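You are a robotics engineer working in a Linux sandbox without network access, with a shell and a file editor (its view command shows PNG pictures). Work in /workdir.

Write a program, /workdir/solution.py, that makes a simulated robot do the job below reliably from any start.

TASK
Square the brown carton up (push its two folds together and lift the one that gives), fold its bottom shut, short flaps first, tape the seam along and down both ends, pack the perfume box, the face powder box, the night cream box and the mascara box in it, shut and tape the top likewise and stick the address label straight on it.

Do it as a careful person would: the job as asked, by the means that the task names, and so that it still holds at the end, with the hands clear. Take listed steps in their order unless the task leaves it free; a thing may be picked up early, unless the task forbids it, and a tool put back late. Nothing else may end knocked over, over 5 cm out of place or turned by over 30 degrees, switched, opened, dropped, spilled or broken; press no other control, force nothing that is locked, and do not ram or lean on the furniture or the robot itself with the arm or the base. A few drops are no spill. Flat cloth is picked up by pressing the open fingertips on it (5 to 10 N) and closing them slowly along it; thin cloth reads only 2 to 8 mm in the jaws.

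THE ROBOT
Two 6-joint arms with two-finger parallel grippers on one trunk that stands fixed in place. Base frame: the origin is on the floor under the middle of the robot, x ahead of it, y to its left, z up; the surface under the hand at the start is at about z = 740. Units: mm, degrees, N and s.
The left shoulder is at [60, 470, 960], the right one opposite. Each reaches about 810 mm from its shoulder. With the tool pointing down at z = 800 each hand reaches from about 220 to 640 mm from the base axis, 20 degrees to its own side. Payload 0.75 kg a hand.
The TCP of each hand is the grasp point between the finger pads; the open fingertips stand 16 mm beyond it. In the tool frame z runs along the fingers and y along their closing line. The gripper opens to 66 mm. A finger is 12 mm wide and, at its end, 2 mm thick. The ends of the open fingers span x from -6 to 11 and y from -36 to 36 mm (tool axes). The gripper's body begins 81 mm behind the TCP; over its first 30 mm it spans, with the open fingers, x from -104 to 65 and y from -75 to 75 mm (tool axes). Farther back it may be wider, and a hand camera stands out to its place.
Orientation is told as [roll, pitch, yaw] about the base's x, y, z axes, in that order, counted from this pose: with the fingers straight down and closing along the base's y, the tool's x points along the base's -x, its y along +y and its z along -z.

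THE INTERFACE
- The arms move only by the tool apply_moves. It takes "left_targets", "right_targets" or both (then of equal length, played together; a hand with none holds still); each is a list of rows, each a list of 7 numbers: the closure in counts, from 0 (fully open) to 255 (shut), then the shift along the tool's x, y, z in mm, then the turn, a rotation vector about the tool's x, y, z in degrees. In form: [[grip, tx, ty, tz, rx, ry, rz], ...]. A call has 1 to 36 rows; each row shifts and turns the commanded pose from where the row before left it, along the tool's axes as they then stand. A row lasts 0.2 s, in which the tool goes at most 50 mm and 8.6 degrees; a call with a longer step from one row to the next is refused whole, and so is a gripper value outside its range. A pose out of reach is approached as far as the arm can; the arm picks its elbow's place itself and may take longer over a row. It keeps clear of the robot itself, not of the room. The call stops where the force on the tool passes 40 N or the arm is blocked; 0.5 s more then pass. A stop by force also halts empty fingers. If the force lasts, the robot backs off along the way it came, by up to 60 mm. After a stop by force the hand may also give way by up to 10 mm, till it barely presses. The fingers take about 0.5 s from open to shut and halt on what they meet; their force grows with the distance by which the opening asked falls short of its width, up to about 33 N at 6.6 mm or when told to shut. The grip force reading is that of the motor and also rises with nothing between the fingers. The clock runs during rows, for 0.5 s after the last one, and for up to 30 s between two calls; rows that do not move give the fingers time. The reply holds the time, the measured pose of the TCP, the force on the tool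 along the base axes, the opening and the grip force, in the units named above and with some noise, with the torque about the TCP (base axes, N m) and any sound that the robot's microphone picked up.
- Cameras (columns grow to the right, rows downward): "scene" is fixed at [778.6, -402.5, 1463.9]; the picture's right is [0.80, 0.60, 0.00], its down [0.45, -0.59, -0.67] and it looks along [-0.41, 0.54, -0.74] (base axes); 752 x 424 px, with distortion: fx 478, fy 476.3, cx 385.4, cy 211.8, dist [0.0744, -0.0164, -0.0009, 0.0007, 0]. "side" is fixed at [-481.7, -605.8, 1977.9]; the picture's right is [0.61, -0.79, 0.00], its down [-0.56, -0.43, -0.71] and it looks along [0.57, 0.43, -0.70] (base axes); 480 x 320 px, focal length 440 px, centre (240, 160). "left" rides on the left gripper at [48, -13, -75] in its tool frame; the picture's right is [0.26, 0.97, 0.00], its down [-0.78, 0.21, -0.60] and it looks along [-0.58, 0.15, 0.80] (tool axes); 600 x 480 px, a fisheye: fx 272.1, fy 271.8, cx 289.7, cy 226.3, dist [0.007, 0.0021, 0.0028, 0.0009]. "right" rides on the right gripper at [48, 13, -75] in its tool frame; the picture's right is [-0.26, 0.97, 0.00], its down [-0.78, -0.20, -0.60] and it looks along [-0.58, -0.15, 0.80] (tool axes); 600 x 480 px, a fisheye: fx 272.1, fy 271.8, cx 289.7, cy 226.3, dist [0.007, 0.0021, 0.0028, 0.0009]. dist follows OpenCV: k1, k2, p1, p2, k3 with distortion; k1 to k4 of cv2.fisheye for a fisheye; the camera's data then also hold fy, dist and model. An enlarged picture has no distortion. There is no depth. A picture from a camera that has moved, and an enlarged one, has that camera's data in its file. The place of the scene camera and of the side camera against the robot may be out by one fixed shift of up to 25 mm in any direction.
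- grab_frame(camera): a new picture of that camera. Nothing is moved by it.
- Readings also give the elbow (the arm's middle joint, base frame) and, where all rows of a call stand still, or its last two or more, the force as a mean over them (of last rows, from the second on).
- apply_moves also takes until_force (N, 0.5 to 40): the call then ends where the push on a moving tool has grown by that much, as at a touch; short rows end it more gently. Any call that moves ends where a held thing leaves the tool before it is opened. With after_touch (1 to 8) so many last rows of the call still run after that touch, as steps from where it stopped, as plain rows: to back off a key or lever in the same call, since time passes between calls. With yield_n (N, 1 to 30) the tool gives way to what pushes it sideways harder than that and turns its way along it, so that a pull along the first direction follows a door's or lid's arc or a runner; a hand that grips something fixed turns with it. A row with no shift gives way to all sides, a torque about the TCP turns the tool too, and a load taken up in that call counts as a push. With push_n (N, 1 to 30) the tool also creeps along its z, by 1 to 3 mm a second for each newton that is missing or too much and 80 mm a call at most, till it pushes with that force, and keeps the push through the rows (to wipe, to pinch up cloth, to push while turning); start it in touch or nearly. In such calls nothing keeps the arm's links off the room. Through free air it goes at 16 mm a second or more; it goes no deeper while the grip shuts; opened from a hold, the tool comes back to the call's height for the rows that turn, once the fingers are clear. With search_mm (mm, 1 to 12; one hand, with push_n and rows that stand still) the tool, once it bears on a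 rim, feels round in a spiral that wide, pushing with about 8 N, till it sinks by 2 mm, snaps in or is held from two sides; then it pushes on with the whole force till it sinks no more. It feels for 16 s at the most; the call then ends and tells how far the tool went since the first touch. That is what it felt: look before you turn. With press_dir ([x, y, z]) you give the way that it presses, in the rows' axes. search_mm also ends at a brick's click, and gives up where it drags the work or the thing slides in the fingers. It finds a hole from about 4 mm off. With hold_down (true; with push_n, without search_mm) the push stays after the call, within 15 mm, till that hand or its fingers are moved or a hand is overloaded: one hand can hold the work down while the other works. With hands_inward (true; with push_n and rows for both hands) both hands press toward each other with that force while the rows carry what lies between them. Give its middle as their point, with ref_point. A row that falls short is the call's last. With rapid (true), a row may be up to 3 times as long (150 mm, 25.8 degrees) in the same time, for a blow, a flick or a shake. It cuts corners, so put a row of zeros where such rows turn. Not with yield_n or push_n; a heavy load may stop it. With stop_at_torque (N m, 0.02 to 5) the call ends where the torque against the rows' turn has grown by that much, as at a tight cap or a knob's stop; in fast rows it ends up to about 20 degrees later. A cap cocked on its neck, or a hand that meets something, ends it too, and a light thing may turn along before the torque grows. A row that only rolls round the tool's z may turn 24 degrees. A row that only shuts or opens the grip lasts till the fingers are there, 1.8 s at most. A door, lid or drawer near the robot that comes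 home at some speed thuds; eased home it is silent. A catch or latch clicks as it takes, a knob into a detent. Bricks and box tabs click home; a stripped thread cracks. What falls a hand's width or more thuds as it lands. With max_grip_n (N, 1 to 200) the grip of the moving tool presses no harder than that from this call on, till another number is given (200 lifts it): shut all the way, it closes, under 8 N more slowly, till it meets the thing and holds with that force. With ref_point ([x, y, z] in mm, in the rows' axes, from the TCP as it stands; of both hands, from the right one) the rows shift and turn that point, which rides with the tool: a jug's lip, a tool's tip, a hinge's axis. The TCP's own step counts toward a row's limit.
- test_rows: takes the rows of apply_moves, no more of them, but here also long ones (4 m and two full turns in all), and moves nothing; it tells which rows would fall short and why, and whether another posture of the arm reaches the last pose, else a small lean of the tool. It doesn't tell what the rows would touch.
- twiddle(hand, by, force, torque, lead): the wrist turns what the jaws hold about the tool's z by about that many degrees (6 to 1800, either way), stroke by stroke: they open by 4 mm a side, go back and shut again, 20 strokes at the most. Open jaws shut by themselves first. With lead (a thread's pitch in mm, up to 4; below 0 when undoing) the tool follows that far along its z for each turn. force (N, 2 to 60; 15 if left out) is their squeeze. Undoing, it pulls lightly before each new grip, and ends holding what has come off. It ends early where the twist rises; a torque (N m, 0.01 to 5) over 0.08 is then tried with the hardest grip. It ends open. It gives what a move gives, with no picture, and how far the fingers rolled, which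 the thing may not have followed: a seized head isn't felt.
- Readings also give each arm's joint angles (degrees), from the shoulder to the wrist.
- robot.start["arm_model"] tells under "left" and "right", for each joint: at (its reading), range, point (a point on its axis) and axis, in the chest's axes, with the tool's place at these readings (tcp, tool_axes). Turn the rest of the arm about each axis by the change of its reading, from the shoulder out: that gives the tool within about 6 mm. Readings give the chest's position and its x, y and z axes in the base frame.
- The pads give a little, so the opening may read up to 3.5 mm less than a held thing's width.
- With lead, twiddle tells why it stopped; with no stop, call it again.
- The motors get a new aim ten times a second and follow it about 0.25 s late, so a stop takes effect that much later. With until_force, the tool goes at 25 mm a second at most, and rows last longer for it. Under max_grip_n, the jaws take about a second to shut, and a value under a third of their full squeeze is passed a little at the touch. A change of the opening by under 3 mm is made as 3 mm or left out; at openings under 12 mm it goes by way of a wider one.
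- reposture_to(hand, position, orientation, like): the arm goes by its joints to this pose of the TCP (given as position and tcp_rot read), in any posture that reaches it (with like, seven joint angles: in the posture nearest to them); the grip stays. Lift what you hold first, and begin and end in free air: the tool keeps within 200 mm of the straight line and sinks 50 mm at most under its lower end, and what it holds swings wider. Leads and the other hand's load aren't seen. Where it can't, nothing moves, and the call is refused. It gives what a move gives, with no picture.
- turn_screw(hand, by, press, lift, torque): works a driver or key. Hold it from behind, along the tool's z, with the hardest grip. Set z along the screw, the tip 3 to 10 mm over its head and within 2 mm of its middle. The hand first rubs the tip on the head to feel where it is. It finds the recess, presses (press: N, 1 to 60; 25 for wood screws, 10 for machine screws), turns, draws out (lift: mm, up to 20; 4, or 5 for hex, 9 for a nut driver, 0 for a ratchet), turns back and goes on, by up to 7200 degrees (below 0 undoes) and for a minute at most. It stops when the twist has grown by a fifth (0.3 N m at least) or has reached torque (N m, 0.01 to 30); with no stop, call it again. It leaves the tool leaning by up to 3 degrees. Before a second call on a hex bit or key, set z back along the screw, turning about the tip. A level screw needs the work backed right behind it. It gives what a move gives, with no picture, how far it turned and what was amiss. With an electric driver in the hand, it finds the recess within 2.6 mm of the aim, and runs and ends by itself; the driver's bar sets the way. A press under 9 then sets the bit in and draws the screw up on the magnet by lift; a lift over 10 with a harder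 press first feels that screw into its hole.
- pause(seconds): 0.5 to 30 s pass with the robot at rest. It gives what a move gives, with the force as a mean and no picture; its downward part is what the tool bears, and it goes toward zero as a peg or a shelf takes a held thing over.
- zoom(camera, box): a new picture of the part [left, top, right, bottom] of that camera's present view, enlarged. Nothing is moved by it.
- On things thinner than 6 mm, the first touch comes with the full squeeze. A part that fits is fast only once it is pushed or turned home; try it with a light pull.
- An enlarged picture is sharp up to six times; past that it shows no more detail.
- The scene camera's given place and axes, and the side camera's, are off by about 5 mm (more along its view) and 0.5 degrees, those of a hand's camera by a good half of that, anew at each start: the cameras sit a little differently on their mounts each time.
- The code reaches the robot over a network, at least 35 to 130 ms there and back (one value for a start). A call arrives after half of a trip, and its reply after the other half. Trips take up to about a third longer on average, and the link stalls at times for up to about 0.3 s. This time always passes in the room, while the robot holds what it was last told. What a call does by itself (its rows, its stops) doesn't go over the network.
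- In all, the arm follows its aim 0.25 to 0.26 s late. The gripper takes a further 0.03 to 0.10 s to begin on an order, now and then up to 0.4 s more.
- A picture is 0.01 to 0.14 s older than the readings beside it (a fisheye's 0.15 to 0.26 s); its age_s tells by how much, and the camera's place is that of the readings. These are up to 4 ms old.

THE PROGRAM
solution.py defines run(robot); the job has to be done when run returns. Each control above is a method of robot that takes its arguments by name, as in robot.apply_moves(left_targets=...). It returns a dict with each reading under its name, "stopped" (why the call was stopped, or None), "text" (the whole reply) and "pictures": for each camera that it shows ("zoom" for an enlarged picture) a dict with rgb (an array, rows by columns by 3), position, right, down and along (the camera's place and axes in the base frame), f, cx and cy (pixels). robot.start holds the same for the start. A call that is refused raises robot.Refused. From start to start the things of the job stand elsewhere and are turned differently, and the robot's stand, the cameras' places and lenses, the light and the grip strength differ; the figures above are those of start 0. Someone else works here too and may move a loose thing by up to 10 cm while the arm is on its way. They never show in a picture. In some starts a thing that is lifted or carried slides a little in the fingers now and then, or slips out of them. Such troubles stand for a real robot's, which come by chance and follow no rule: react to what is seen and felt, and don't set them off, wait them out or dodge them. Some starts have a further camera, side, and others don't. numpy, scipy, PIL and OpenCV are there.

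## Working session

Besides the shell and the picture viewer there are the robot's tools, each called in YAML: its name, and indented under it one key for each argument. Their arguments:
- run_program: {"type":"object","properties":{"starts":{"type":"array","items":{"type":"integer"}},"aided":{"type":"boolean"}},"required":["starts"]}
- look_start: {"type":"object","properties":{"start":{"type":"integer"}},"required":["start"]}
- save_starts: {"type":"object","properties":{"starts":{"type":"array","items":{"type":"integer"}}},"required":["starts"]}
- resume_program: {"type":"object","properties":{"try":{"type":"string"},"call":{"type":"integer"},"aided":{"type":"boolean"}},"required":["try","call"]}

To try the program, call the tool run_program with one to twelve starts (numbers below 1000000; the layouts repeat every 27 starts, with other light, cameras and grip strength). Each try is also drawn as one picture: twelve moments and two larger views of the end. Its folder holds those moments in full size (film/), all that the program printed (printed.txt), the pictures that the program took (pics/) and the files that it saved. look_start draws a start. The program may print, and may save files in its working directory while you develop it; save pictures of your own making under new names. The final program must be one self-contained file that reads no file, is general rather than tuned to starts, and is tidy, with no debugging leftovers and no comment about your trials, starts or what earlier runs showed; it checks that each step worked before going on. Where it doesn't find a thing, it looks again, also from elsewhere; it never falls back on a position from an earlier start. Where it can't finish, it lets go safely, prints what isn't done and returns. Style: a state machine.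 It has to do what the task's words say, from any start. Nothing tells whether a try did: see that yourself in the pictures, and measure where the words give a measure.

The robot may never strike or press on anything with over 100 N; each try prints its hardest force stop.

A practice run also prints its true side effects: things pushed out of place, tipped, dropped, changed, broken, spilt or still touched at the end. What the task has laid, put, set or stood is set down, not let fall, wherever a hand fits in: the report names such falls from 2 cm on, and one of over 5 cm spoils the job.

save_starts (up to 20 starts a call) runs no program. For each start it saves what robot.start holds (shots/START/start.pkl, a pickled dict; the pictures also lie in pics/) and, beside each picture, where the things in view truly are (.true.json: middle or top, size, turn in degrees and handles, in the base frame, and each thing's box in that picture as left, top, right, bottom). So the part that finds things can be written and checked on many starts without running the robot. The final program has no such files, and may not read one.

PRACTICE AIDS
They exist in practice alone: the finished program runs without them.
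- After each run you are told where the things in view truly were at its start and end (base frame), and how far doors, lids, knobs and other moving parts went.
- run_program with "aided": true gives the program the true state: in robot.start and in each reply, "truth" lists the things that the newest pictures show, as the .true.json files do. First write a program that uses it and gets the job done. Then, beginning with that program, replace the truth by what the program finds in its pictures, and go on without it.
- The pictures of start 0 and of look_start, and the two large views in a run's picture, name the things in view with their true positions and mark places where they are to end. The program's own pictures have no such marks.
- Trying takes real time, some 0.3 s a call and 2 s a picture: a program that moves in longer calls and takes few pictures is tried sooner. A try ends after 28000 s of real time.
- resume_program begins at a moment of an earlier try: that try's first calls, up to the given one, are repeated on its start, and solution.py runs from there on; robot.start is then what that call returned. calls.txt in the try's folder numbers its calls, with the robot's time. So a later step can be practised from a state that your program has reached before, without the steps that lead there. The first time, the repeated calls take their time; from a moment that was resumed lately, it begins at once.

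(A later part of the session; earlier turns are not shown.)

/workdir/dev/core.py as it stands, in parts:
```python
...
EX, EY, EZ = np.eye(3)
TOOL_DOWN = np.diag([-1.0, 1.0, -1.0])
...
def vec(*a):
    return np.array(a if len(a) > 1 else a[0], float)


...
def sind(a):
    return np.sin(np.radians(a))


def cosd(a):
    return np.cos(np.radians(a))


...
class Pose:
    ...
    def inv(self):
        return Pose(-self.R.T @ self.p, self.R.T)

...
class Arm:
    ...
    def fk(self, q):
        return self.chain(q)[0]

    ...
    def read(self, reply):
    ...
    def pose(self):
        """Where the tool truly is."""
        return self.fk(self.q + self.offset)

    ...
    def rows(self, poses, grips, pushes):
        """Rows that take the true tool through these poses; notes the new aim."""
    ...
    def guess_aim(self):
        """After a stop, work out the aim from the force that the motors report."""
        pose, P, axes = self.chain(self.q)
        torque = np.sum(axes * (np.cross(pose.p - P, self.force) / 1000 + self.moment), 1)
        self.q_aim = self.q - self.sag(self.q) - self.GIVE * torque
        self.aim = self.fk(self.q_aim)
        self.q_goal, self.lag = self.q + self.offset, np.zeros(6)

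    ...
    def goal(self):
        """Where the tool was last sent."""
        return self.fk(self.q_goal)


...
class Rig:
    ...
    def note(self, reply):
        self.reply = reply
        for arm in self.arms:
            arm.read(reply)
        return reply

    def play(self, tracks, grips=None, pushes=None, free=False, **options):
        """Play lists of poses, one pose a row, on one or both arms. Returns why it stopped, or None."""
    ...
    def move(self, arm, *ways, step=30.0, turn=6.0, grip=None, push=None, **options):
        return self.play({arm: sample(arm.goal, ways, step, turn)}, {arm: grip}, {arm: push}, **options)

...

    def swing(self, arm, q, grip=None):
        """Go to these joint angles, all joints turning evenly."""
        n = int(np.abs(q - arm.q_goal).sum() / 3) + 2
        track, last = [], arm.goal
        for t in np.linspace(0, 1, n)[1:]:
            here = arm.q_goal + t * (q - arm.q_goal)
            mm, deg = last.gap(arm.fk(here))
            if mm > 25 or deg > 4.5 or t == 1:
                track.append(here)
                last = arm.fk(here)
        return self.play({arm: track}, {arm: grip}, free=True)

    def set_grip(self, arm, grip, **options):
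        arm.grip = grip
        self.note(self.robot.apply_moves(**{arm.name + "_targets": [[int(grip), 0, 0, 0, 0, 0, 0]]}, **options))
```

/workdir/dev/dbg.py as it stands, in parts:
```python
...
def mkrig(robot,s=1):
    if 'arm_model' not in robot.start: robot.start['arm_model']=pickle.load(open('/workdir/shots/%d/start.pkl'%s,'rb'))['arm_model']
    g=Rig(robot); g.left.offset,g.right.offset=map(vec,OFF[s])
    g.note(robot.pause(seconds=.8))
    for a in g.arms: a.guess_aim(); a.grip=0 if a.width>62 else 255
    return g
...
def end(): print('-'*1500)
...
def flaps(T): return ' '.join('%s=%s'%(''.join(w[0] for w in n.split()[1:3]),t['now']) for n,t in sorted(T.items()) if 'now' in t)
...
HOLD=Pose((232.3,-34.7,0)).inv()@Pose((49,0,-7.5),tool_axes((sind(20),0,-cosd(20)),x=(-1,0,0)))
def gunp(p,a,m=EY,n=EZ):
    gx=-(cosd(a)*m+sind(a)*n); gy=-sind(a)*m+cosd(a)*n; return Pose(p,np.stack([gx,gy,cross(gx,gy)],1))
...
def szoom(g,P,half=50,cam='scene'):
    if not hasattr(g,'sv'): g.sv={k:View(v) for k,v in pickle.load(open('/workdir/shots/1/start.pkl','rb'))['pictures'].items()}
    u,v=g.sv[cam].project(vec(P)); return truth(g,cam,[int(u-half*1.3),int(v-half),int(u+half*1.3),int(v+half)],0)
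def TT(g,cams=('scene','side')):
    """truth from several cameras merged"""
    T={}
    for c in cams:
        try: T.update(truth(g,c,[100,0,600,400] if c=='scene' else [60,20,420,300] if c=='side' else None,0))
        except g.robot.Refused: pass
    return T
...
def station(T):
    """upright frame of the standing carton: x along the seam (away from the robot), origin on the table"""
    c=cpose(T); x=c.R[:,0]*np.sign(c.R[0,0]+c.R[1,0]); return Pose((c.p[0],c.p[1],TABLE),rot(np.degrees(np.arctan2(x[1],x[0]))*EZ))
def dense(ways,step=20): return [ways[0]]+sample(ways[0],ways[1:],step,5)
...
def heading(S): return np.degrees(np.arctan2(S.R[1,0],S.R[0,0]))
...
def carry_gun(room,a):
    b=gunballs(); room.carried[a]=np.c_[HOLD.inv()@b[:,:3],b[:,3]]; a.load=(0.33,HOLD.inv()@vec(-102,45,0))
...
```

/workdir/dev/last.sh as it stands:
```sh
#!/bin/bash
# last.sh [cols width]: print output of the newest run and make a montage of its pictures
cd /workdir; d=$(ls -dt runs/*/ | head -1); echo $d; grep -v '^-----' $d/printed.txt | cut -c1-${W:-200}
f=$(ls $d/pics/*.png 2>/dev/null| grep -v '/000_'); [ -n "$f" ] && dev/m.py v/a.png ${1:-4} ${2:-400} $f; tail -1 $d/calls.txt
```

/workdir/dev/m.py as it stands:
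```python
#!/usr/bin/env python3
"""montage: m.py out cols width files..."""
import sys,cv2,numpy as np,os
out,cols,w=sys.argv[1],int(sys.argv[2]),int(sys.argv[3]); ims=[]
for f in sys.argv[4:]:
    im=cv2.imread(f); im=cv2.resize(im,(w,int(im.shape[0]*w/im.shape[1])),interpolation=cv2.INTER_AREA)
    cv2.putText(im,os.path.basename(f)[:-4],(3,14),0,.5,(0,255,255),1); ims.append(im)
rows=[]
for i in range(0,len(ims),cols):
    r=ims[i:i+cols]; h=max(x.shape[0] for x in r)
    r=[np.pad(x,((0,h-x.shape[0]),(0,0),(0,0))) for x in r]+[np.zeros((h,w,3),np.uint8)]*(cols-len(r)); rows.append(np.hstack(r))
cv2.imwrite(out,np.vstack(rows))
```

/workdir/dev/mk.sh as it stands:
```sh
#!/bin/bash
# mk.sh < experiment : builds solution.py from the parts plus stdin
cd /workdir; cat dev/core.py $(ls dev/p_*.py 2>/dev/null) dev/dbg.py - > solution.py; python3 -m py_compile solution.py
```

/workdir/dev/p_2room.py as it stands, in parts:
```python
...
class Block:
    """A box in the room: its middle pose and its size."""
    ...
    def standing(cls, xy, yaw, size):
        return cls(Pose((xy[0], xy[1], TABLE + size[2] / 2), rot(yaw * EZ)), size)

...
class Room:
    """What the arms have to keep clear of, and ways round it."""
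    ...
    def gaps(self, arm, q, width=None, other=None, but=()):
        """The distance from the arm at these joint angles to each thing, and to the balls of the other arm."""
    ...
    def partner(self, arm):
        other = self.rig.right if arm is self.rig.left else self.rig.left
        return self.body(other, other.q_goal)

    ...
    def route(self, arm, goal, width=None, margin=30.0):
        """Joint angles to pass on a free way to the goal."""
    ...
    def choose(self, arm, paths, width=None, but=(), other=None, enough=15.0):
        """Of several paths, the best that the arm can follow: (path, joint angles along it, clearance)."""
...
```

```bash
cd /workdir; dev/last.sh 4 400
```

```text
runs/040_start1/
[425.3  43.2 740. ] z[  0.   0. 100.] y[-37.  93.   0.] 22.0123257128383 bb=26.5 bt=1.0 bw=90.7 fb=1.3 lb=82.1 lw=89.3 rb=84.5 rt=-0.0 rw=89.3
(6, 52, 5, 6) bb=49.9 bt=1.5 bw=90.7 fb=8.4 lb=86.2 lw=89.3 rb=87.2 rt=-0.0 rw=89.3 [-3.5  5.6  0.7] [ 1.  -1.5  1.1] [-3.4 -6.4  3.9] [ 0.9 -0.  -1.5]
(35, 66, 7, 7) bb=67.1 bt=5.6 bw=90.7 fb=27.3 lb=87.9 lw=89.3 rb=88.3 rt=-0.0 rw=89.3 [-5.3  7.8  3.7] [ 2.8  0.2 -0.2] [-2.5 -7.   4.8] [ 5.4 -5.1 -4.1]
(65, 80, 7, 7) bb=82.9 bt=5.3 bw=90.7 fb=58.8 lb=89.1 lw=89.3 rb=89.2 rt=-0.0 rw=89.3 [-4.4  5.9  5. ] [ 2.6 -0.5  1. ] [-3.5 -6.5  4.6] [ 5.6 -5.7 -5.2]
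(90, 90, 7, 7) bb=90.3 bt=3.8 bw=90.6 fb=90.3 ft=2.5 lb=90.0 lw=89.4 rb=90.0 rw=89.4 [-5.1  7.3  7.7] [ 2.   1.1 -0.9] [-6.2 -8.9  6.9] [ 5.7 -4.5 -2.9]
bb=48.0 bw=90.6 fb=90.3 ft=1.9 lb=90.0 lw=89.4 rb=90.0 rt=-0.0 rw=89.4 [430.3  38.6 740. ] z[  0.   0. 100.] y[-36.  93.   0.] 21.361602864272264
hold bb=90.3 bw=90.5 fb=90.3 ft=1.9 lb=90.0 lt=-1.2 lw=89.5 rb=90.0 rw=89.5 [-1.1 -3.6 19.5] [ 3.5 -3.9 -1. ]
L off bb=90.3 bt=1.7 bw=90.5 fb=90.3 lb=90.0 lt=-1.2 lw=89.5 rb=90.0 rw=89.5 [430.   40.8 740. ] z[  0.   0. 100.] y[-36.  93.   0.] 21.360721691811037 [ 2.   0.1 15.7] [ 2.2 -1.4 -0.7]
gun t 370.4  
    l [439.9 337.2 985.8] z[ 25.  94. -22.] y[68. -1. 73.] e [1.3 0.2 6.7] F [ 4.6 -3.3 -6.5] w 21.8
    r [488.3  53.  920.2] z[ 17.  64. -75.] y[-97.  25.  -1.] e [ 2.1 -1.  -0.7] F [ 2.   0.4 16.3] w 65.5
97.998016619748
{'name': 'red tape gun', 'centre': [202.0, 25.0, 1118.0], 'size': [307.0, 125.0, 58.0], 'yaw': -140.0, 'tilt': 90, 'foot_top_z': [966.0, 1270.0], 'handles': [[263.0, 75.0, 1171.0]]} [ 307.3   -7.1 100
229 389.2 s zoom
```

View /workdir/v/a.png

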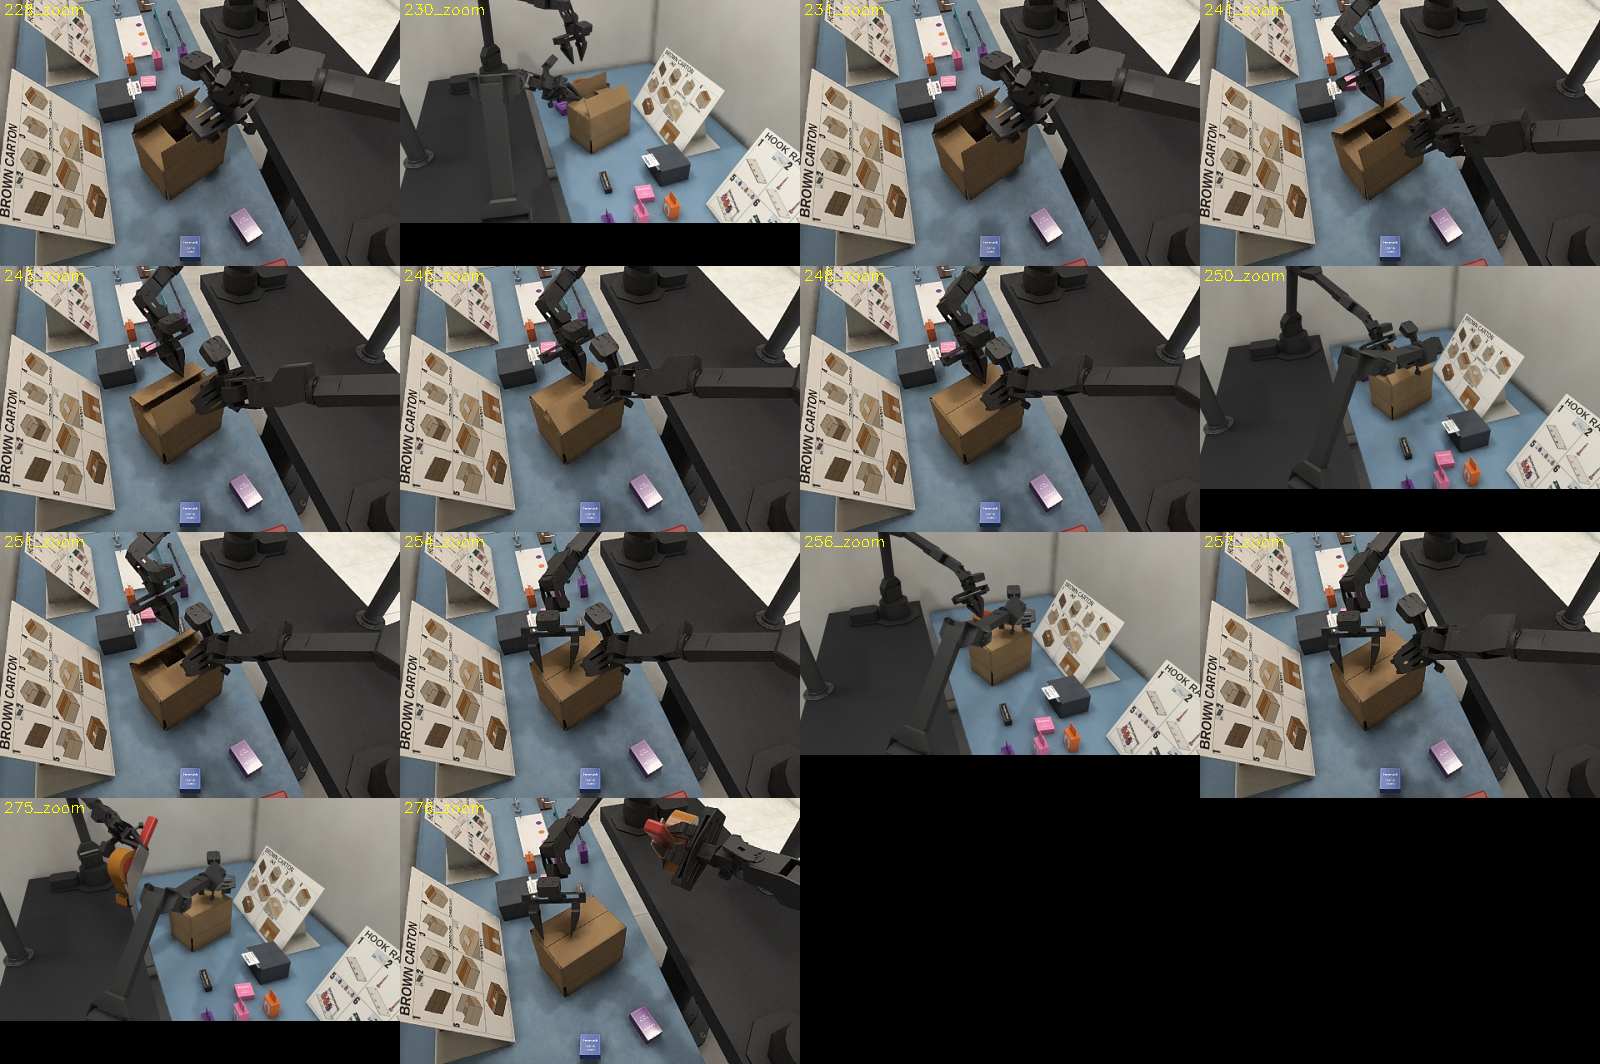

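```bash
cd /workdir; sed -n 212,230p runs/040_start1/calls.txt
dev/mk.sh <<'E'
def run(robot):
    g=mkrig(robot); L,R=g.arms; room=Room(g); carry_gun(room,L); L.guess_aim(); print(L.q,L.pose,R.q)
    T=TT(g); S=station(T); room.blocks['carton']=Block.standing(S.p,heading(S),(208,148,170))
    w=[gunp((-135,0,116),68,EX),gunp((-116,0,116),68,EX),gunp((-116,0,166),68,EX),gunp((-104,0,178),75,EX),gunp((60,0,178),70,EX),gunp((104,0,178),50,EX),gunp((116,0,111),45,EX)]
    path,qs,gap=room.choose(L,[dense([S@p@HOLD for p in w])],but=('carton',)); print(path[0],qs[0],qs[-1],room.gaps(L,qs[0],None,room.partner(L)))
    for q in room.route(L,qs[0]):
        g.swing(L,q); print(q,L.q,L.pose,L.goal); print(g.reply['text'][:900])
    TT(g)
    end()
E
```

```text
212 354.4 s zoom
213 356.5 s apply_moves
214 359.9 s apply_moves
215 360.9 s apply_moves
216 362.7 s apply_moves
217 363.9 s apply_moves
218 367.6 s apply_moves
219 370.4 s apply_moves
220 372.3 s apply_moves
221 374.8 s apply_moves
222 377.2 s apply_moves
223 379.4 s apply_moves
224 383.4 s apply_moves
225 386.6 s apply_moves
226 388.2 s apply_moves
227 389.0 s apply_moves
228 389.1 s zoom
229 389.2 s zoom
```

resume_program:
  try: "040_start1"
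  call: 229
  aided: true

```text
start 1: the program ran to its end; ended at 393 s after 6 calls; force stops 0; side effects: pc carton back bottom is still touched; pc carton front bottom is still touched; pc gun is still touched; picture: runs/041_start1/film.png
truly, at the start (base frame, mm): perfume box middle [323.0, 280.0, 757.0], turned 13.0 degrees; brown carton inside top [355.0, 105.0, 813.0], turned -90.0 degrees; face powder box middle [459.0, -317.0, 752.0], turned -10.0 degrees; night cream box middle [473.0, 291.0, 758.0], turned 164.0 degrees; mascara box middle [359.0, -225.0, 751.0], turned 175.0 degrees; address label middle [513.0, -240.0, 815.0], turned -90.0 degrees; brown carton left bottom flap middle [318.0, 135.0, 748.0], turned to 0.0 degrees (shut 90.0, open 0.0); brown carton front bottom flap middle [314.0, 105.0, 742.0], turned to 0.0 degrees (shut 90.0, open 0.0); brown carton left wall middle [395.0, 135.0, 748.0], turned to 2.0 degrees (shut 90.0, open 0.0); brown carton back bottom flap middle [314.0, -35.0, 751.0], turned to 0.0 degrees (shut 90.0, open 0.0); brown carton right bottom flap middle [318.0, -65.0, 744.0], turned to -0.0 degrees (shut 90.0, open 0.0); brown carton left top flap middle [472.0, 135.0, 748.0], turned to 0.0 degrees (shut 90.0, open 0.0); brown carton front top flap middle [476.0, 105.0, 742.0], turned to 0.0 degrees (shut 90.0, open 0.0); brown carton back wall middle [395.0, -35.0, 751.0], turned to 178.0 degrees (shut 90.0, open 0.0); brown carton right wall middle [395.0, -65.0, 744.0], turned to 2.0 degrees (shut 90.0, open 0.0); brown carton back top flap middle [476.0, -35.0, 751.0], turned to 0.0 degrees (shut 90.0, open 0.0)
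truly, at the end (base frame, mm): brown carton middle [404.0, 109.0, 856.0], turned -158.0 degrees; perfume box middle [323.0, 280.0, 757.0], turned 13.0 degrees; brown carton inside top [430.0, 42.0, 896.0], turned -158.0 degrees; face powder box middle [459.0, -317.0, 752.0], turned -10.0 degrees; night cream box middle [472.0, 292.0, 758.0], turned 163.0 degrees; mascara box middle [359.0, -225.0, 751.0], turned 175.0 degrees; address label middle [513.0, -240.0, 815.0], turned -90.0 degrees; brown carton left bottom flap middle [491.0, 66.0, 898.0], turned to 90.0 degrees (shut 90.0, open 0.0); brown carton back bottom flap middle [442.0, 8.0, 902.0], turned to 90.3 degrees (shut 90.0, open 0.0); red tape gun middle [315.0, -11.0, 996.0], turned -162.0 degrees; brown carton front bottom flap middle [417.0, 76.0, 902.0], turned to 90.3 degrees (shut 90.0, open 0.0); brown carton left wall middle [524.0, 79.0, 856.0], turned to 89.4 degrees (shut 90.0, open 0.0); brown carton back wall middle [455.0, -25.0, 856.0], turned to 90.6 degrees (shut 90.0, open 0.0); brown carton right bottom flap middle [368.0, 17.0, 898.0], turned to 90.0 degrees (shut 90.0, open 0.0); brown carton left top flap middle [525.0, 79.0, 779.0], turned to -1.2 degrees (shut 90.0, open 0.0); brown carton back top flap middle [455.0, -25.0, 775.0], turned to 1.2 degrees (shut 90.0, open 0.0)
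truly, parts that move: brown carton left bottom flap turns from 90 (shut) to 0 (open) degrees: 0 at the start, 0 to 90 on the way, 90 at the end; brown carton front bottom flap turns from 90 (shut) to 0 (open) degrees: 0 at the start, 0 to 90.3 on the way, 90.3 at the end; brown carton left wall turns from 90 (shut) to 0 (open) degrees: 2 at the start, 2 to 89.5 on the way, 89.4 at the end; brown carton back bottom flap turns from 90 (shut) to 0 (open) degrees: 0 at the start, 0 to 90.3 on the way, 90.3 at the end; brown carton right bottom flap turns from 90 (shut) to 0 (open) degrees: -0 at the start, -0 to 90 on the way, 90 at the end; brown carton left top flap turns from 90 (shut) to 0 (open) degrees: 0 at the start, -1.3 to 0 on the way, -1.2 at the end; brown carton front top flap turns from 90 (shut) to 0 (open) degrees: 0 at the start, 0 to 2.5 on the way, 1.9 at the end; brown carton back wall turns from 90 (shut) to 0 (open) degrees: 178 at the start, 90.5 to 178 on the way, 90.6 at the end
t64(35.14372005183499)}
[ 50.5   9.5 109.1 -72.6 -25.8 -94.8] [  49.3   10.5  109.   -72.1  -25.2 -101.4] [ 344.2   -0.7 1032.1] z[ 22. -92. -33.] y[-87. -34.  35.] [ 340.6   -1.  1039. ] z[ 22. -92. -32.] y[-86. -34.  37.]
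time_s: 393.0
left_position: [353.3, 4.2, 1030.2]
left_tcp_rot: [40.1, 64.3, 148.3]
left_contact_force: [-3.1, 3.5, -4.1]
left_moment: [0.11, -0.17, 0.1]
left_width: 21.8
left_grasp_force: 28.8
left_joint angles: [49.4, 10.5, 0.0, 109.0, -71.8, -25.1, -101.7]
left_elbow: [133.9, 384.2, 1243.9]
right_position: [477.9, 53.2, 915.3]
right_tcp_rot: [3.5, -39.6, 70.9]
right_contact_force: [1.2, 0.7, 16.2]
right_moment: [-0.03, 0.02, 0.06]
right_width: 65.5
right_grasp_force: 0.1
right_joint angles: [45.9, 47.3, 0.0, 52.4, -154.1, -47.8, 141.7]
right_elbow: [242.0, -283.0, 1119.8]
left joints allow a turn about the tool's z of: [70.0, -270.0]
chest position: [-0.1, -0.2, 959.9]
chest axes: [[1.0, 0.0, 0.0002], [0.0, 1.0, 0.0001], [-0.0002, -0.0001, 1.0]]
stops so far: 1
------------------------------------------------------------------------------------------------------------------------------------------------------------------------------------------------------------------------------------------------------------------------------------------------------------------------------------------------------------------------------------------------------------------------------------------------------------------------------------------------------------------------------------------------------------------------------------------------------------------------------------------------------------------------------------------------------------------------------------------------------------------------------------------------------------------------------------------------------------------------------------------------------------------------------------------------------------------------------------------------------------------------------------------------------------------------------------------------------------------------------------------------------------------------------------------------------------------------------------------------------------------------------------------------------------------------------------------------------------------------------------------------------------------------------------------------------------------------------------------------------------------------------------------------------------
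```

```bash
cd /workdir; W=400 dev/last.sh 4 400
```

```text
runs/041_start1/
[ 66.4 -15.4 120.7 -68.    1.3 -68.1] [ 240.1   47.1 1134.6] z[ 38. -89. -26.] y[-54. -45.  72.] [  45.8   47.4   52.3 -154.   -47.8  141.6]
[ 340.6   -1.  1039. ] z[ 22. -92. -32.] y[-86. -34.  37.] [ 50.5   9.5 109.1 -72.6 -25.8 -94.8] [  16.3   55.    40.7 -102.8  -66.1  -43.4] {'table': np.float64(103.00014857181782), 'deck': np.float64(99.63152097416516), 'carton': np.float64(18.000096407633038), 'other arm': np.float64(35.14372005183499)}
[ 50.5   9.5 109.1 -72.6 -25.8 -94.8] [  49.3   10.5  109.   -72.1  -25.2 -101.4] [ 344.2   -0.7 1032.1] z[ 22. -92. -33.] y[-87. -34.  35.] [ 340.6   -1.  1039. ] z[ 22. -92. -32.] y[-86. -34.  37.]
time_s: 393.0
left_position: [353.3, 4.2, 1030.2]
left_tcp_rot: [40.1, 64.3, 148.3]
left_contact_force: [-3.1, 3.5, -4.1]
left_moment: [0.11, -0.17, 0.1]
left_width: 21.8
left_grasp_force: 28.8
left_joint angles: [49.4, 10.5, 0.0, 109.0, -71.8, -25.1, -101.7]
left_elbow: [133.9, 384.2, 1243.9]
right_position: [477.9, 53.2, 915.3]
right_tcp_rot: [3.5, -39.6, 70.9]
right_contact_force: [1.2, 0.7, 16.2]
right_moment: [-0.03, 0.02, 0.06]
right_width: 65.5
right_grasp_force: 0.1
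right_joint angles: [45.9, 47.3, 0.0, 52.4, -154.1, -47.8, 141.7]
right_elbow: [242.0, -283.0, 1119.8]
left joints allow a turn about the tool's z of: [70.0, -270.0]
chest position: [-0.1, -0.2, 959.9]
chest axes: [[1.0, 0.0, 0.0002], [0.0, 1.0, 0.0001], [-0.0002, -0.0001, 1.0]]
stops so far: 1
235 393.2 s zoom
```

```bash
cd /workdir; dev/mk.sh <<'E'
def run(robot):
    g=mkrig(robot); L,R=g.arms; room=Room(g); carry_gun(room,L); L.guess_aim(); print(L.q,L.pose,R.q)
    T=TT(g); S=station(T); room.blocks['carton']=Block.standing(S.p,heading(S),(208,148,170))
    w=[gunp((-135,0,116),68,EX),gunp((-116,0,116),68,EX),gunp((-116,0,166),68,EX),gunp((-104,0,178),75,EX),gunp((60,0,178),70,EX),gunp((104,0,178),50,EX),gunp((116,0,111),45,EX)]
    path,qs,gap=room.choose(L,[dense([S@p@HOLD for p in w])],but=('carton',))
    for q in room.route(L,qs[0]):
        g.swing(L,q); print(q,L.q+L.offset,L.pose.p-L.goal.p,[l for l in g.reply['text'].split('\n') if not l.startswith(('left','right','chest','time'))])
    end()
E
cat runs/040_start1/printed.txt | grep -n 'Trouble\|Trace'; ls runs/040_start1/
```

```text
calls.txt
film
film.png
pics
printed.txt
solution.py
```

resume_program:
  try: "040_start1"
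  call: 219
  aided: true

```text
start 1: the program ran to its end; ended at 384 s after 6 calls; force stops 0; side effects: pc carton back bottom is still touched; pc carton front bottom is still touched; pc gun is still touched; picture: runs/042_start1/film.png
truly, at the start (base frame, mm): perfume box middle [323.0, 280.0, 757.0], turned 13.0 degrees; brown carton inside top [355.0, 105.0, 813.0], turned -90.0 degrees; face powder box middle [459.0, -317.0, 752.0], turned -10.0 degrees; night cream box middle [473.0, 291.0, 758.0], turned 164.0 degrees; mascara box middle [359.0, -225.0, 751.0], turned 175.0 degrees; address label middle [513.0, -240.0, 815.0], turned -90.0 degrees; brown carton left bottom flap middle [318.0, 135.0, 748.0], turned to 0.0 degrees (shut 90.0, open 0.0); brown carton front bottom flap middle [314.0, 105.0, 742.0], turned to 0.0 degrees (shut 90.0, open 0.0); brown carton left wall middle [395.0, 135.0, 748.0], turned to 2.0 degrees (shut 90.0, open 0.0); brown carton back bottom flap middle [314.0, -35.0, 751.0], turned to 0.0 degrees (shut 90.0, open 0.0); brown carton right bottom flap middle [318.0, -65.0, 744.0], turned to -0.0 degrees (shut 90.0, open 0.0); brown carton left top flap middle [472.0, 135.0, 748.0], turned to 0.0 degrees (shut 90.0, open 0.0); brown carton front top flap middle [476.0, 105.0, 742.0], turned to 0.0 degrees (shut 90.0, open 0.0); brown carton back wall middle [395.0, -35.0, 751.0], turned to 178.0 degrees (shut 90.0, open 0.0); brown carton right wall middle [395.0, -65.0, 744.0], turned to 2.0 degrees (shut 90.0, open 0.0); brown carton back top flap middle [476.0, -35.0, 751.0], turned to 0.0 degrees (shut 90.0, open 0.0)
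truly, at the end (base frame, mm): brown carton middle [403.0, 109.0, 856.0], turned -158.0 degrees; perfume box middle [323.0, 280.0, 757.0], turned 13.0 degrees; brown carton inside top [430.0, 42.0, 896.0], turned -158.0 degrees; face powder box middle [459.0, -317.0, 752.0], turned -10.0 degrees; night cream box middle [472.0, 292.0, 758.0], turned 163.0 degrees; mascara box middle [359.0, -225.0, 751.0], turned 175.0 degrees; address label middle [513.0, -240.0, 815.0], turned -90.0 degrees; brown carton left bottom flap middle [491.0, 67.0, 898.0], turned to 90.0 degrees (shut 90.0, open 0.0); brown carton back bottom flap middle [442.0, 8.0, 902.0], turned to 90.3 degrees (shut 90.0, open 0.0); brown carton front bottom flap middle [417.0, 76.0, 902.0], turned to 90.3 degrees (shut 90.0, open 0.0); brown carton left wall middle [524.0, 79.0, 856.0], turned to 89.4 degrees (shut 90.0, open 0.0); red tape gun middle [276.0, -62.0, 1100.0], turned -121.0 degrees; brown carton back wall middle [455.0, -25.0, 856.0], turned to 90.6 degrees (shut 90.0, open 0.0); brown carton right bottom flap middle [368.0, 17.0, 898.0], turned to 90.0 degrees (shut 90.0, open 0.0); brown carton left top flap middle [525.0, 80.0, 779.0], turned to -1.2 degrees (shut 90.0, open 0.0); brown carton back top flap middle [455.0, -25.0, 775.0], turned to 0.9 degrees (shut 90.0, open 0.0)
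truly, parts that move: brown carton left bottom flap turns from 90 (shut) to 0 (open) degrees: 0 at the start, 0 to 90 on the way, 90 at the end; brown carton front bottom flap turns from 90 (shut) to 0 (open) degrees: 0 at the start, 0 to 90.3 on the way, 90.3 at the end; brown carton left wall turns from 90 (shut) to 0 (open) degrees: 2 at the start, 2 to 89.5 on the way, 89.4 at the end; brown carton back bottom flap turns from 90 (shut) to 0 (open) degrees: 0 at the start, 0 to 90.3 on the way, 90.3 at the end; brown carton right bottom flap turns from 90 (shut) to 0 (open) degrees: -0 at the start, -0 to 90 on the way, 90 at the end; brown carton left top flap turns from 90 (shut) to 0 (open) degrees: 0 at the start, -1.3 to 0 on the way, -1.2 at the end; brown carton front top flap turns from 90 (shut) to 0 (open) degrees: 0 at the start, 0 to 2.5 on the way, 1.9 at the end; brown carton back wall turns from 90 (shut) to 0 (open) degrees: 178 at the start, 90.5 to 178 on the way, 90.6 at the end
[ 43.4  30.9  90.8 -61.6 107.6  -7.7] [440.1 337.1 986.1] z[ 25.  94. -22.] y[68. -1. 73.] [  45.8   47.4   52.2 -154.1  -48.   141.8]
[ 71.9 -28.8  92.1 -16.8 118.    0.1] [ 69.3 -29.2  91.5 -15.6 118.5  -3.6] [2.1 5.5 3. ] ['stops so far: 1']
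[ 41.7   9.4  86.8 -74.  -34.9 -32.3] [ 49.2   0.1  88.2 -37.9   1.9 -46.3] [14.4 41.6 42.9] ['stops so far: 1']
[ 50.5   9.5 109.1 -72.5 -25.8 -94.8] [ 66.    2.7  99.1 -39.7  10.6 -92.2] [-33.8 -25.1  88.6] ['the right forearm leant on something, up to 11 N', 'stops so far: 1']
------------------------------------------------------------------------------------------------------------------------------------------------------------------------------------------------------------------------------------------------------------------------------------------------------------------------------------------------------------------------------------------------------------------------------------------------------------------------------------------------------------------------------------------------------------------------------------------------------------------------------------------------------------------------------------------------------------------------------------------------------------------------------------------------------------------------------------------------------------------------------------------------------------------------------------------------------------------------------------------------------------------------------------------------------------------------------------------------------------------------------------------------------------------------------------------------------------------------------------------------------------------------------------------------------------------------------------------------------------------------------------------------------------------------------------------------------------------------------------------------------------------------------------------------------------
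```

```bash
cd /workdir; W=400 dev/last.sh 4 400
```

```text
runs/042_start1/
[ 43.4  30.9  90.8 -61.6 107.6  -7.7] [440.1 337.1 986.1] z[ 25.  94. -22.] y[68. -1. 73.] [  45.8   47.4   52.2 -154.1  -48.   141.8]
[ 71.9 -28.8  92.1 -16.8 118.    0.1] [ 69.3 -29.2  91.5 -15.6 118.5  -3.6] [2.1 5.5 3. ] ['stops so far: 1']
[ 41.7   9.4  86.8 -74.  -34.9 -32.3] [ 49.2   0.1  88.2 -37.9   1.9 -46.3] [14.4 41.6 42.9] ['stops so far: 1']
[ 50.5   9.5 109.1 -72.5 -25.8 -94.8] [ 66.    2.7  99.1 -39.7  10.6 -92.2] [-33.8 -25.1  88.6] ['the right forearm leant on something, up to 11 N', 'stops so far: 1']
225 383.5 s apply_moves
```

```bash
cd /workdir
python3 - <<'E'
s=open('dev/core.py').read()
a=s.index('    def swing(self'); b=s.index('    def set_grip')
s=s[:a]+'''    def swing(self, arm, q, grip=None):
        """Go to these joint angles, all joints turning evenly. Returns why it did not get there, or None."""
        start = arm.q_goal
        if start[4] * q[4] < 0:
            cuts = np.clip((np.sign(start[4]) * vec(12, -12) - start[4]) / (q[4] - start[4]), 0, 1)
            before, after = start + cuts[:, None] * (q - start)
            return self.glide(arm, before, grip) or self.reposture(arm, after) or self.glide(arm, q, grip)
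        return self.glide(arm, q, grip)

    def glide(self, arm, q, grip):
        n = int(np.abs(q - arm.q_goal).sum() / 3) + 2
        track, last = [], arm.q_goal
        for t in np.linspace(0, 1, n)[1:]:
            here = arm.q_goal + t * (q - arm.q_goal)
            mm, deg = arm.fk(last).gap(arm.fk(here))
            if mm > 25 or deg > 4.5 or np.abs(here - last).max() > 5 or t == 1:
                track.append(here)
                last = here
        return self.play({arm: track}, {arm: grip}, free=True) or self.strayed(arm)

    def reposture(self, arm, q):
        """Take the wrist through its stretched position, where rows would stall."""
        arm.rows([q], [None], [None])
        arm.aim = arm.fk(arm.q_aim)
        turn = Rotation.from_matrix(arm.aim.R @ TOOL_DOWN).as_euler("xyz", degrees=True)
        try:
            self.note(self.robot.reposture_to(hand=arm.name, position=arm.aim.p.tolist(), orientation=turn.tolist(),
                                              like=np.insert(arm.q_aim, 2, 0).tolist()))
        except self.robot.Refused:
            arm.guess_aim()
            return "refused"
        return self.strayed(arm)

    def strayed(self, arm):
        mm, deg = arm.pose.gap(arm.goal)
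        if mm > 20 or deg > 12 or np.abs(arm.q + arm.offset - arm.q_goal).max() > 20:
            arm.guess_aim()
            return "strayed"
        return None

'''+s[b:]
open('dev/core.py','w').write(s)
E
cat >> dev/dbg.py <<'E'
def says(g): return [l for l in g.reply['text'].split('\n') if not l.startswith(('left','right','chest','time','stops so'))]
ROLLER=HOLD.inv().p
E
dev/mk.sh <<'E'
def run(robot):
    g=mkrig(robot); L,R=g.arms; room=Room(g); carry_gun(room,L); L.guess_aim()
    T=TT(g); S=station(T); room.blocks['carton']=Block.standing(S.p,heading(S),(208,148,170))
    W=lambda s,z,a: S@gunp((s,0,z),a,EX)@HOLD
    w=[W(-140,116,68),W(-116,116,68),W(-116,166,68),W(-104,178,75),W(60,178,70),W(104,178,50),W(116,111,45)]
    path,qs,gap=room.choose(L,[dense(w)],but=('carton',))
    for q in room.route(L,qs[0]):
        print(g.swing(L,q),q,L.q+L.offset,L.pose.p-L.goal.p,says(g))
    g.move(L,L.goal,free=True); g.move(L,L.goal,free=True); T=TT(g); print(T['red tape gun']['centre'],w[0]@HOLD.inv()@vec(-139.3,52.7,0))
    def rep(t): print(t,S.inv()@(L.pose@ROLLER),S.R.T@L.force,says(g)); szoom(g,S@vec(-90,0,140),45); 
    g.move(L,W(-116,116,68),step=5,push=(S.R@(3,0,0),ROLLER)); rep('wall')
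    g.move(L,W(-116,166,68),step=5,push=(S.R@(3,0,0),ROLLER)); rep('up')
    aa=np.linspace(0,90,7)
    g.play({L:[W(-104-12*cosd(a),166+12*sind(a),68) for a in aa]},pushes={L:[(S.R@(3*cosd(a),0,-5*sind(a)),ROLLER) for a in aa]}); rep('over')
    g.move(L,W(-70,178,75),step=5,push=((0,0,-6),ROLLER)); rep('top')
    T=TT(g); print(flaps(T),list(T))
    end()
E
```

```text
(no output)
```

resume_program:
  try: "040_start1"
  call: 219
  aided: true

```text
start 1: the program ran to its end; ended at 398 s after 24 calls; force stops 0; side effects: pc carton back bottom is still touched; pc carton front bottom is still touched; pc gun is still touched; picture: runs/043_start1/film.png
truly, at the start (base frame, mm): perfume box middle [323.0, 280.0, 757.0], turned 13.0 degrees; brown carton inside top [355.0, 105.0, 813.0], turned -90.0 degrees; face powder box middle [459.0, -317.0, 752.0], turned -10.0 degrees; night cream box middle [473.0, 291.0, 758.0], turned 164.0 degrees; mascara box middle [359.0, -225.0, 751.0], turned 175.0 degrees; address label middle [513.0, -240.0, 815.0], turned -90.0 degrees; brown carton left bottom flap middle [318.0, 135.0, 748.0], turned to 0.0 degrees (shut 90.0, open 0.0); brown carton front bottom flap middle [314.0, 105.0, 742.0], turned to 0.0 degrees (shut 90.0, open 0.0); brown carton left wall middle [395.0, 135.0, 748.0], turned to 2.0 degrees (shut 90.0, open 0.0); brown carton back bottom flap middle [314.0, -35.0, 751.0], turned to 0.0 degrees (shut 90.0, open 0.0); brown carton right bottom flap middle [318.0, -65.0, 744.0], turned to -0.0 degrees (shut 90.0, open 0.0); brown carton left top flap middle [472.0, 135.0, 748.0], turned to 0.0 degrees (shut 90.0, open 0.0); brown carton front top flap middle [476.0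, 105.0, 742.0], turned to 0.0 degrees (shut 90.0, open 0.0); brown carton back wall middle [395.0, -35.0, 751.0], turned to 178.0 degrees (shut 90.0, open 0.0); brown carton right wall middle [395.0, -65.0, 744.0], turned to 2.0 degrees (shut 90.0, open 0.0); brown carton back top flap middle [476.0, -35.0, 751.0], turned to 0.0 degrees (shut 90.0, open 0.0)
truly, at the end (base frame, mm): brown carton middle [404.0, 109.0, 856.0], turned -158.0 degrees; perfume box middle [323.0, 280.0, 757.0], turned 13.0 degrees; brown carton inside top [430.0, 42.0, 896.0], turned -158.0 degrees; face powder box middle [459.0, -317.0, 752.0], turned -10.0 degrees; night cream box middle [472.0, 292.0, 758.0], turned 163.0 degrees; mascara box middle [359.0, -225.0, 751.0], turned 175.0 degrees; address label middle [513.0, -240.0, 815.0], turned -90.0 degrees; brown carton left bottom flap middle [491.0, 66.0, 898.0], turned to 90.0 degrees (shut 90.0, open 0.0); brown carton back bottom flap middle [442.0, 8.0, 902.0], turned to 90.3 degrees (shut 90.0, open 0.0); red tape gun middle [337.0, -9.0, 1057.0], turned -127.0 degrees; brown carton front bottom flap middle [417.0, 76.0, 902.0], turned to 90.3 degrees (shut 90.0, open 0.0); brown carton left wall middle [524.0, 79.0, 856.0], turned to 89.4 degrees (shut 90.0, open 0.0); brown carton back wall middle [455.0, -25.0, 856.0], turned to 90.6 degrees (shut 90.0, open 0.0); brown carton right bottom flap middle [368.0, 17.0, 898.0], turned to 90.0 degrees (shut 90.0, open 0.0); brown carton left top flap middle [525.0, 79.0, 779.0], turned to -1.2 degrees (shut 90.0, open 0.0); brown carton back top flap middle [455.0, -25.0, 775.0], turned to 1.1 degrees (shut 90.0, open 0.0)
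truly, parts that move: brown carton left bottom flap turns from 90 (shut) to 0 (open) degrees: 0 at the start, 0 to 90 on the way, 90 at the end; brown carton front bottom flap turns from 90 (shut) to 0 (open) degrees: 0 at the start, 0 to 90.3 on the way, 90.3 at the end; brown carton left wall turns from 90 (shut) to 0 (open) degrees: 2 at the start, 2 to 89.4 on the way, 89.4 at the end; brown carton back bottom flap turns from 90 (shut) to 0 (open) degrees: 0 at the start, 0 to 90.3 on the way, 90.3 at the end; brown carton right bottom flap turns from 90 (shut) to 0 (open) degrees: -0 at the start, -0 to 90 on the way, 90 at the end; brown carton left top flap turns from 90 (shut) to 0 (open) degrees: 0 at the start, -1.2 to 0 on the way, -1.2 at the end; brown carton front top flap turns from 90 (shut) to 0 (open) degrees: 0 at the start, 0 to 0 on the way, 0 at the end; brown carton back wall turns from 90 (shut) to 0 (open) degrees: 178 at the start, 90.5 to 178 on the way, 90.6 at the end
one [ 34.7  -5.4  76.1 -31.  107.3 -28.1] [ 33.6  -4.5  74.9 -30.6 108.  -29.6] [ 3.3  3.  -0. ] []
None [ 43.1 -21.5  95.5 -21.2 105.5 -45.4] [ 41.8 -21.6  95.1 -20.8 105.7 -46.7] [1.1 4.  1.7] []
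None [ 54.2 -14.7 113.9 -97.1 -38.9 -70.2] [ 55.2 -14.9 115.  -98.1 -38.9 -69.3] [-9.5 -0.2 -9. ] []
None [ 51.3   9.3 109.4 -71.5 -25.1 -95.5] [ 51.8   9.  109.7 -72.9 -25.  -94.7] [-5.9 -0.7 -1.6] []
[307.0, -20.0, 1001.0] [ 302.4   -8.3 1004.9]
wall [-120.1   -1.4  115.8] [-5.7  5.5 -3.8] []
up [-114.5    0.   163.1] [-1.4 -1.4 -6.6] []
over [-111.4    2.6  169.8] [-2.9  3.4 -4.5] []
top [-101.1    0.6  170.7] [-4.6  1.7 -2.1] []
bb=90.3 bt=1.1 bw=90.6 fb=90.3 lb=90.0 lt=-1.2 lw=89.4 rb=90.0 rw=89.4 ['c', 'perfume box', 'c inside', 'face powder box', 'mascara box', 'address label', 'c left bottom flap', 'c back bottom flap', 'red tape gun', 'c front bottom flap', 'c left wall', 'c back wall', 'c right bottom flap', 'c left top flap', 'c back top flap', 'c right wall', 'night cream box']
------------------------------------------------------------------------------------------------------------------------------------------------------------------------------------------------------------------------------------------------------------------------------------------------------------------------------------------------------------------------------------------------------------------------------------------------------------------------------------------------------------------------------------------------------------------------------------------------------------------------------------------------------------------------------------------------------------------------------------------------------------------------------------------------------------------------------------------------------------------------------------------------------------------------------------------------------------------------------------------------------------------------------------------------------------------------------------------------------------------------------------------------------------------------------------------------------------------------------------------------------------------------------------------------------------------------------------------------------------------------------------------------------------------------------------------------------------------------------------------------------------------------------------------------------------
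```

```bash
cd /workdir; W=400 dev/last.sh 3 520
```

```text
runs/043_start1/
None [ 40.4  31.1  77.5 -69.7 116.   -7.3] [ 41.1  30.9  77.8 -69.  115.2  -8.6] [-0.6 -4.9 -2.7] []
None [ 34.7  -5.4  76.1 -31.  107.3 -28.1] [ 33.6  -4.5  74.9 -30.6 108.  -29.6] [ 3.3  3.  -0. ] []
None [ 43.1 -21.5  95.5 -21.2 105.5 -45.4] [ 41.8 -21.6  95.1 -20.8 105.7 -46.7] [1.1 4.  1.7] []
None [ 54.2 -14.7 113.9 -97.1 -38.9 -70.2] [ 55.2 -14.9 115.  -98.1 -38.9 -69.3] [-9.5 -0.2 -9. ] []
None [ 51.3   9.3 109.4 -71.5 -25.1 -95.5] [ 51.8   9.  109.7 -72.9 -25.  -94.7] [-5.9 -0.7 -1.6] []
[307.0, -20.0, 1001.0] [ 302.4   -8.3 1004.9]
wall [-120.1   -1.4  115.8] [-5.7  5.5 -3.8] []
up [-114.5    0.   163.1] [-1.4 -1.4 -6.6] []
over [-111.4    2.6  169.8] [-2.9  3.4 -4.5] []
top [-101.1    0.6  170.7] [-4.6  1.7 -2.1] []
bb=90.3 bt=1.1 bw=90.6 fb=90.3 lb=90.0 lt=-1.2 lw=89.4 rb=90.0 rw=89.4 ['c', 'perfume box', 'c inside', 'face powder box', 'mascara box', 'address label', 'c left bottom flap', 'c back bottom flap', 'red tape gun', 'c front bottom flap', 'c left wall', 'c back wall', 'c right bottom flap', 'c left top flap', 'c back top flap', 'c right wall', 'night cream box']
243 398.3 s zoom
```

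View /workdir/v/a.png

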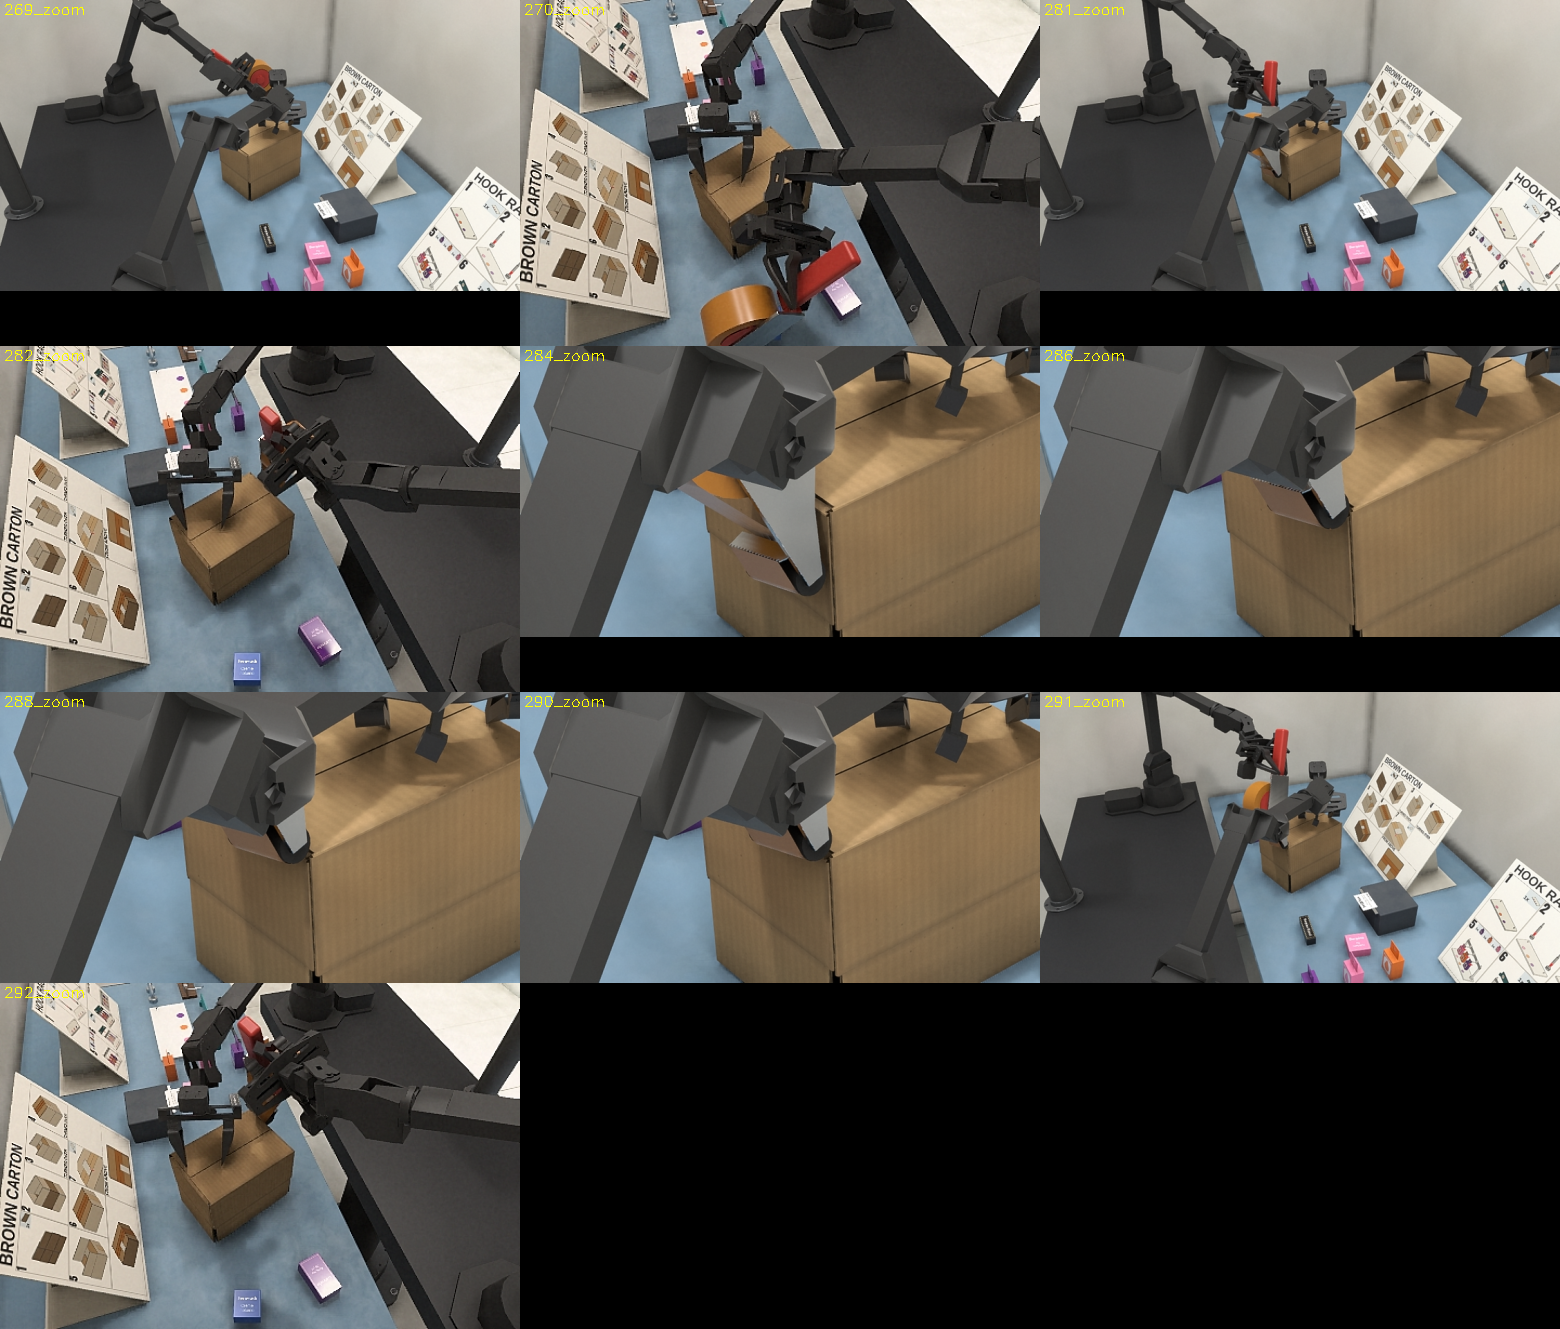

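```bash
cd /workdir; ls runs/027_start1/ runs/028_start1/ runs/029_start1; awk '/^def run/{p=1} p' runs/029_start1/solution.py; grep -v '^---' runs/029_start1/printed.txt | cut -c1-200; dev/m.py v/a.png 2 800 runs/027_start1/o1.png runs/027_start1/o2.png
```

```text
runs/027_start1/:
calls.txt
film
film.png
o1.png
o2.png
pics
printed.txt
solution.py

runs/028_start1/:
calls.txt
film
film.png
pics
printed.txt
solution.py

runs/029_start1:
calls.txt
film
film.png
pics
printed.txt
solution.py
def run(robot):
    g=mkrig(robot); L,R=g.arms
    L.load=(0.35,HOLD.inv()@vec(-105,45,0)); L.guess_aim()
    RC=HOLD.inv().p
    def roller(): return L.pose@RC
    r=Pose((400,-95,751),tool_axes((0,.6,-1),x=(0,1,0))).back(16)
    go(g,R,r.shifted((0,0,60)),0); g.move(R,r,step=10); g.play({R:[r]*2},pushes={R:((0,0,-10),(0,0,16))})
    p0=vec(400,-10,753+12.5)
    q=go(g,L,gunp(p0+(0,80,110),50)@HOLD)
    g.move(L,gunp(p0+(0,0,25),50)@HOLD,free=True)
    g.move(L,gunp(p0,50)@HOLD,step=5)
    for f in (3,6,10):
        P=((0,0,-f),RC)
        g.play({L:[gunp(p0,50)@HOLD]*4},pushes={L:P}); print('down',f,roller()-p0,L.force)
    szoom(g,p0,35)
    for d in (30,70,120):
        g.move(L,gunp(p0+(0,d,0),50)@HOLD,push=P,step=6); print(d,roller()-p0,L.force,L.moment); T=szoom(g,p0+(0,d/2,0),45)
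    snap(g,R)
    g.move(L,gunp(p0+(0,140,50),50)@HOLD,step=6); print(roller()-p0,L.force); T=szoom(g,p0+(0,70,20),50); print([t for k,t in T.items() if 'tape' in k]); snap(g,R)
    end()
down 3 [-2.6 -5.7  3.8] [-0.3  1.1  1.7]
down 6 [-2.  -3.9  1. ] [0.2 1.6 4.4]
down 10 [-1.9 -0.2 -2.9] [ 0.8 -0.5  5.2]
30 [-6.6 28.2 -4.9] [ 2.4 -4.1  0. ] [-0.6 -0.1  0.1]
70 [-6.4 67.1 -3.5] [ 1.2 -4.7  0.5] [-0.6 -0.1  0.1]
120 [ -5.4 118.5  -2.8] [ 2.3 -3.6 -0.4] [-0.5 -0.2  0.1]
[  0.6 136.5  51.3] [ 1.8 -5.1 -7.8]
[{'name': 'red tape gun', 'centre': [400.0, 176.0, 954.0], 'size': [307.0, 125.0, 58.0], 'yaw': -88.0, 'tilt': 91, 'foot_top_z': [797.0, 1112.0], 'handles': [[398.0, 250.0, 1014.0]]}]
```

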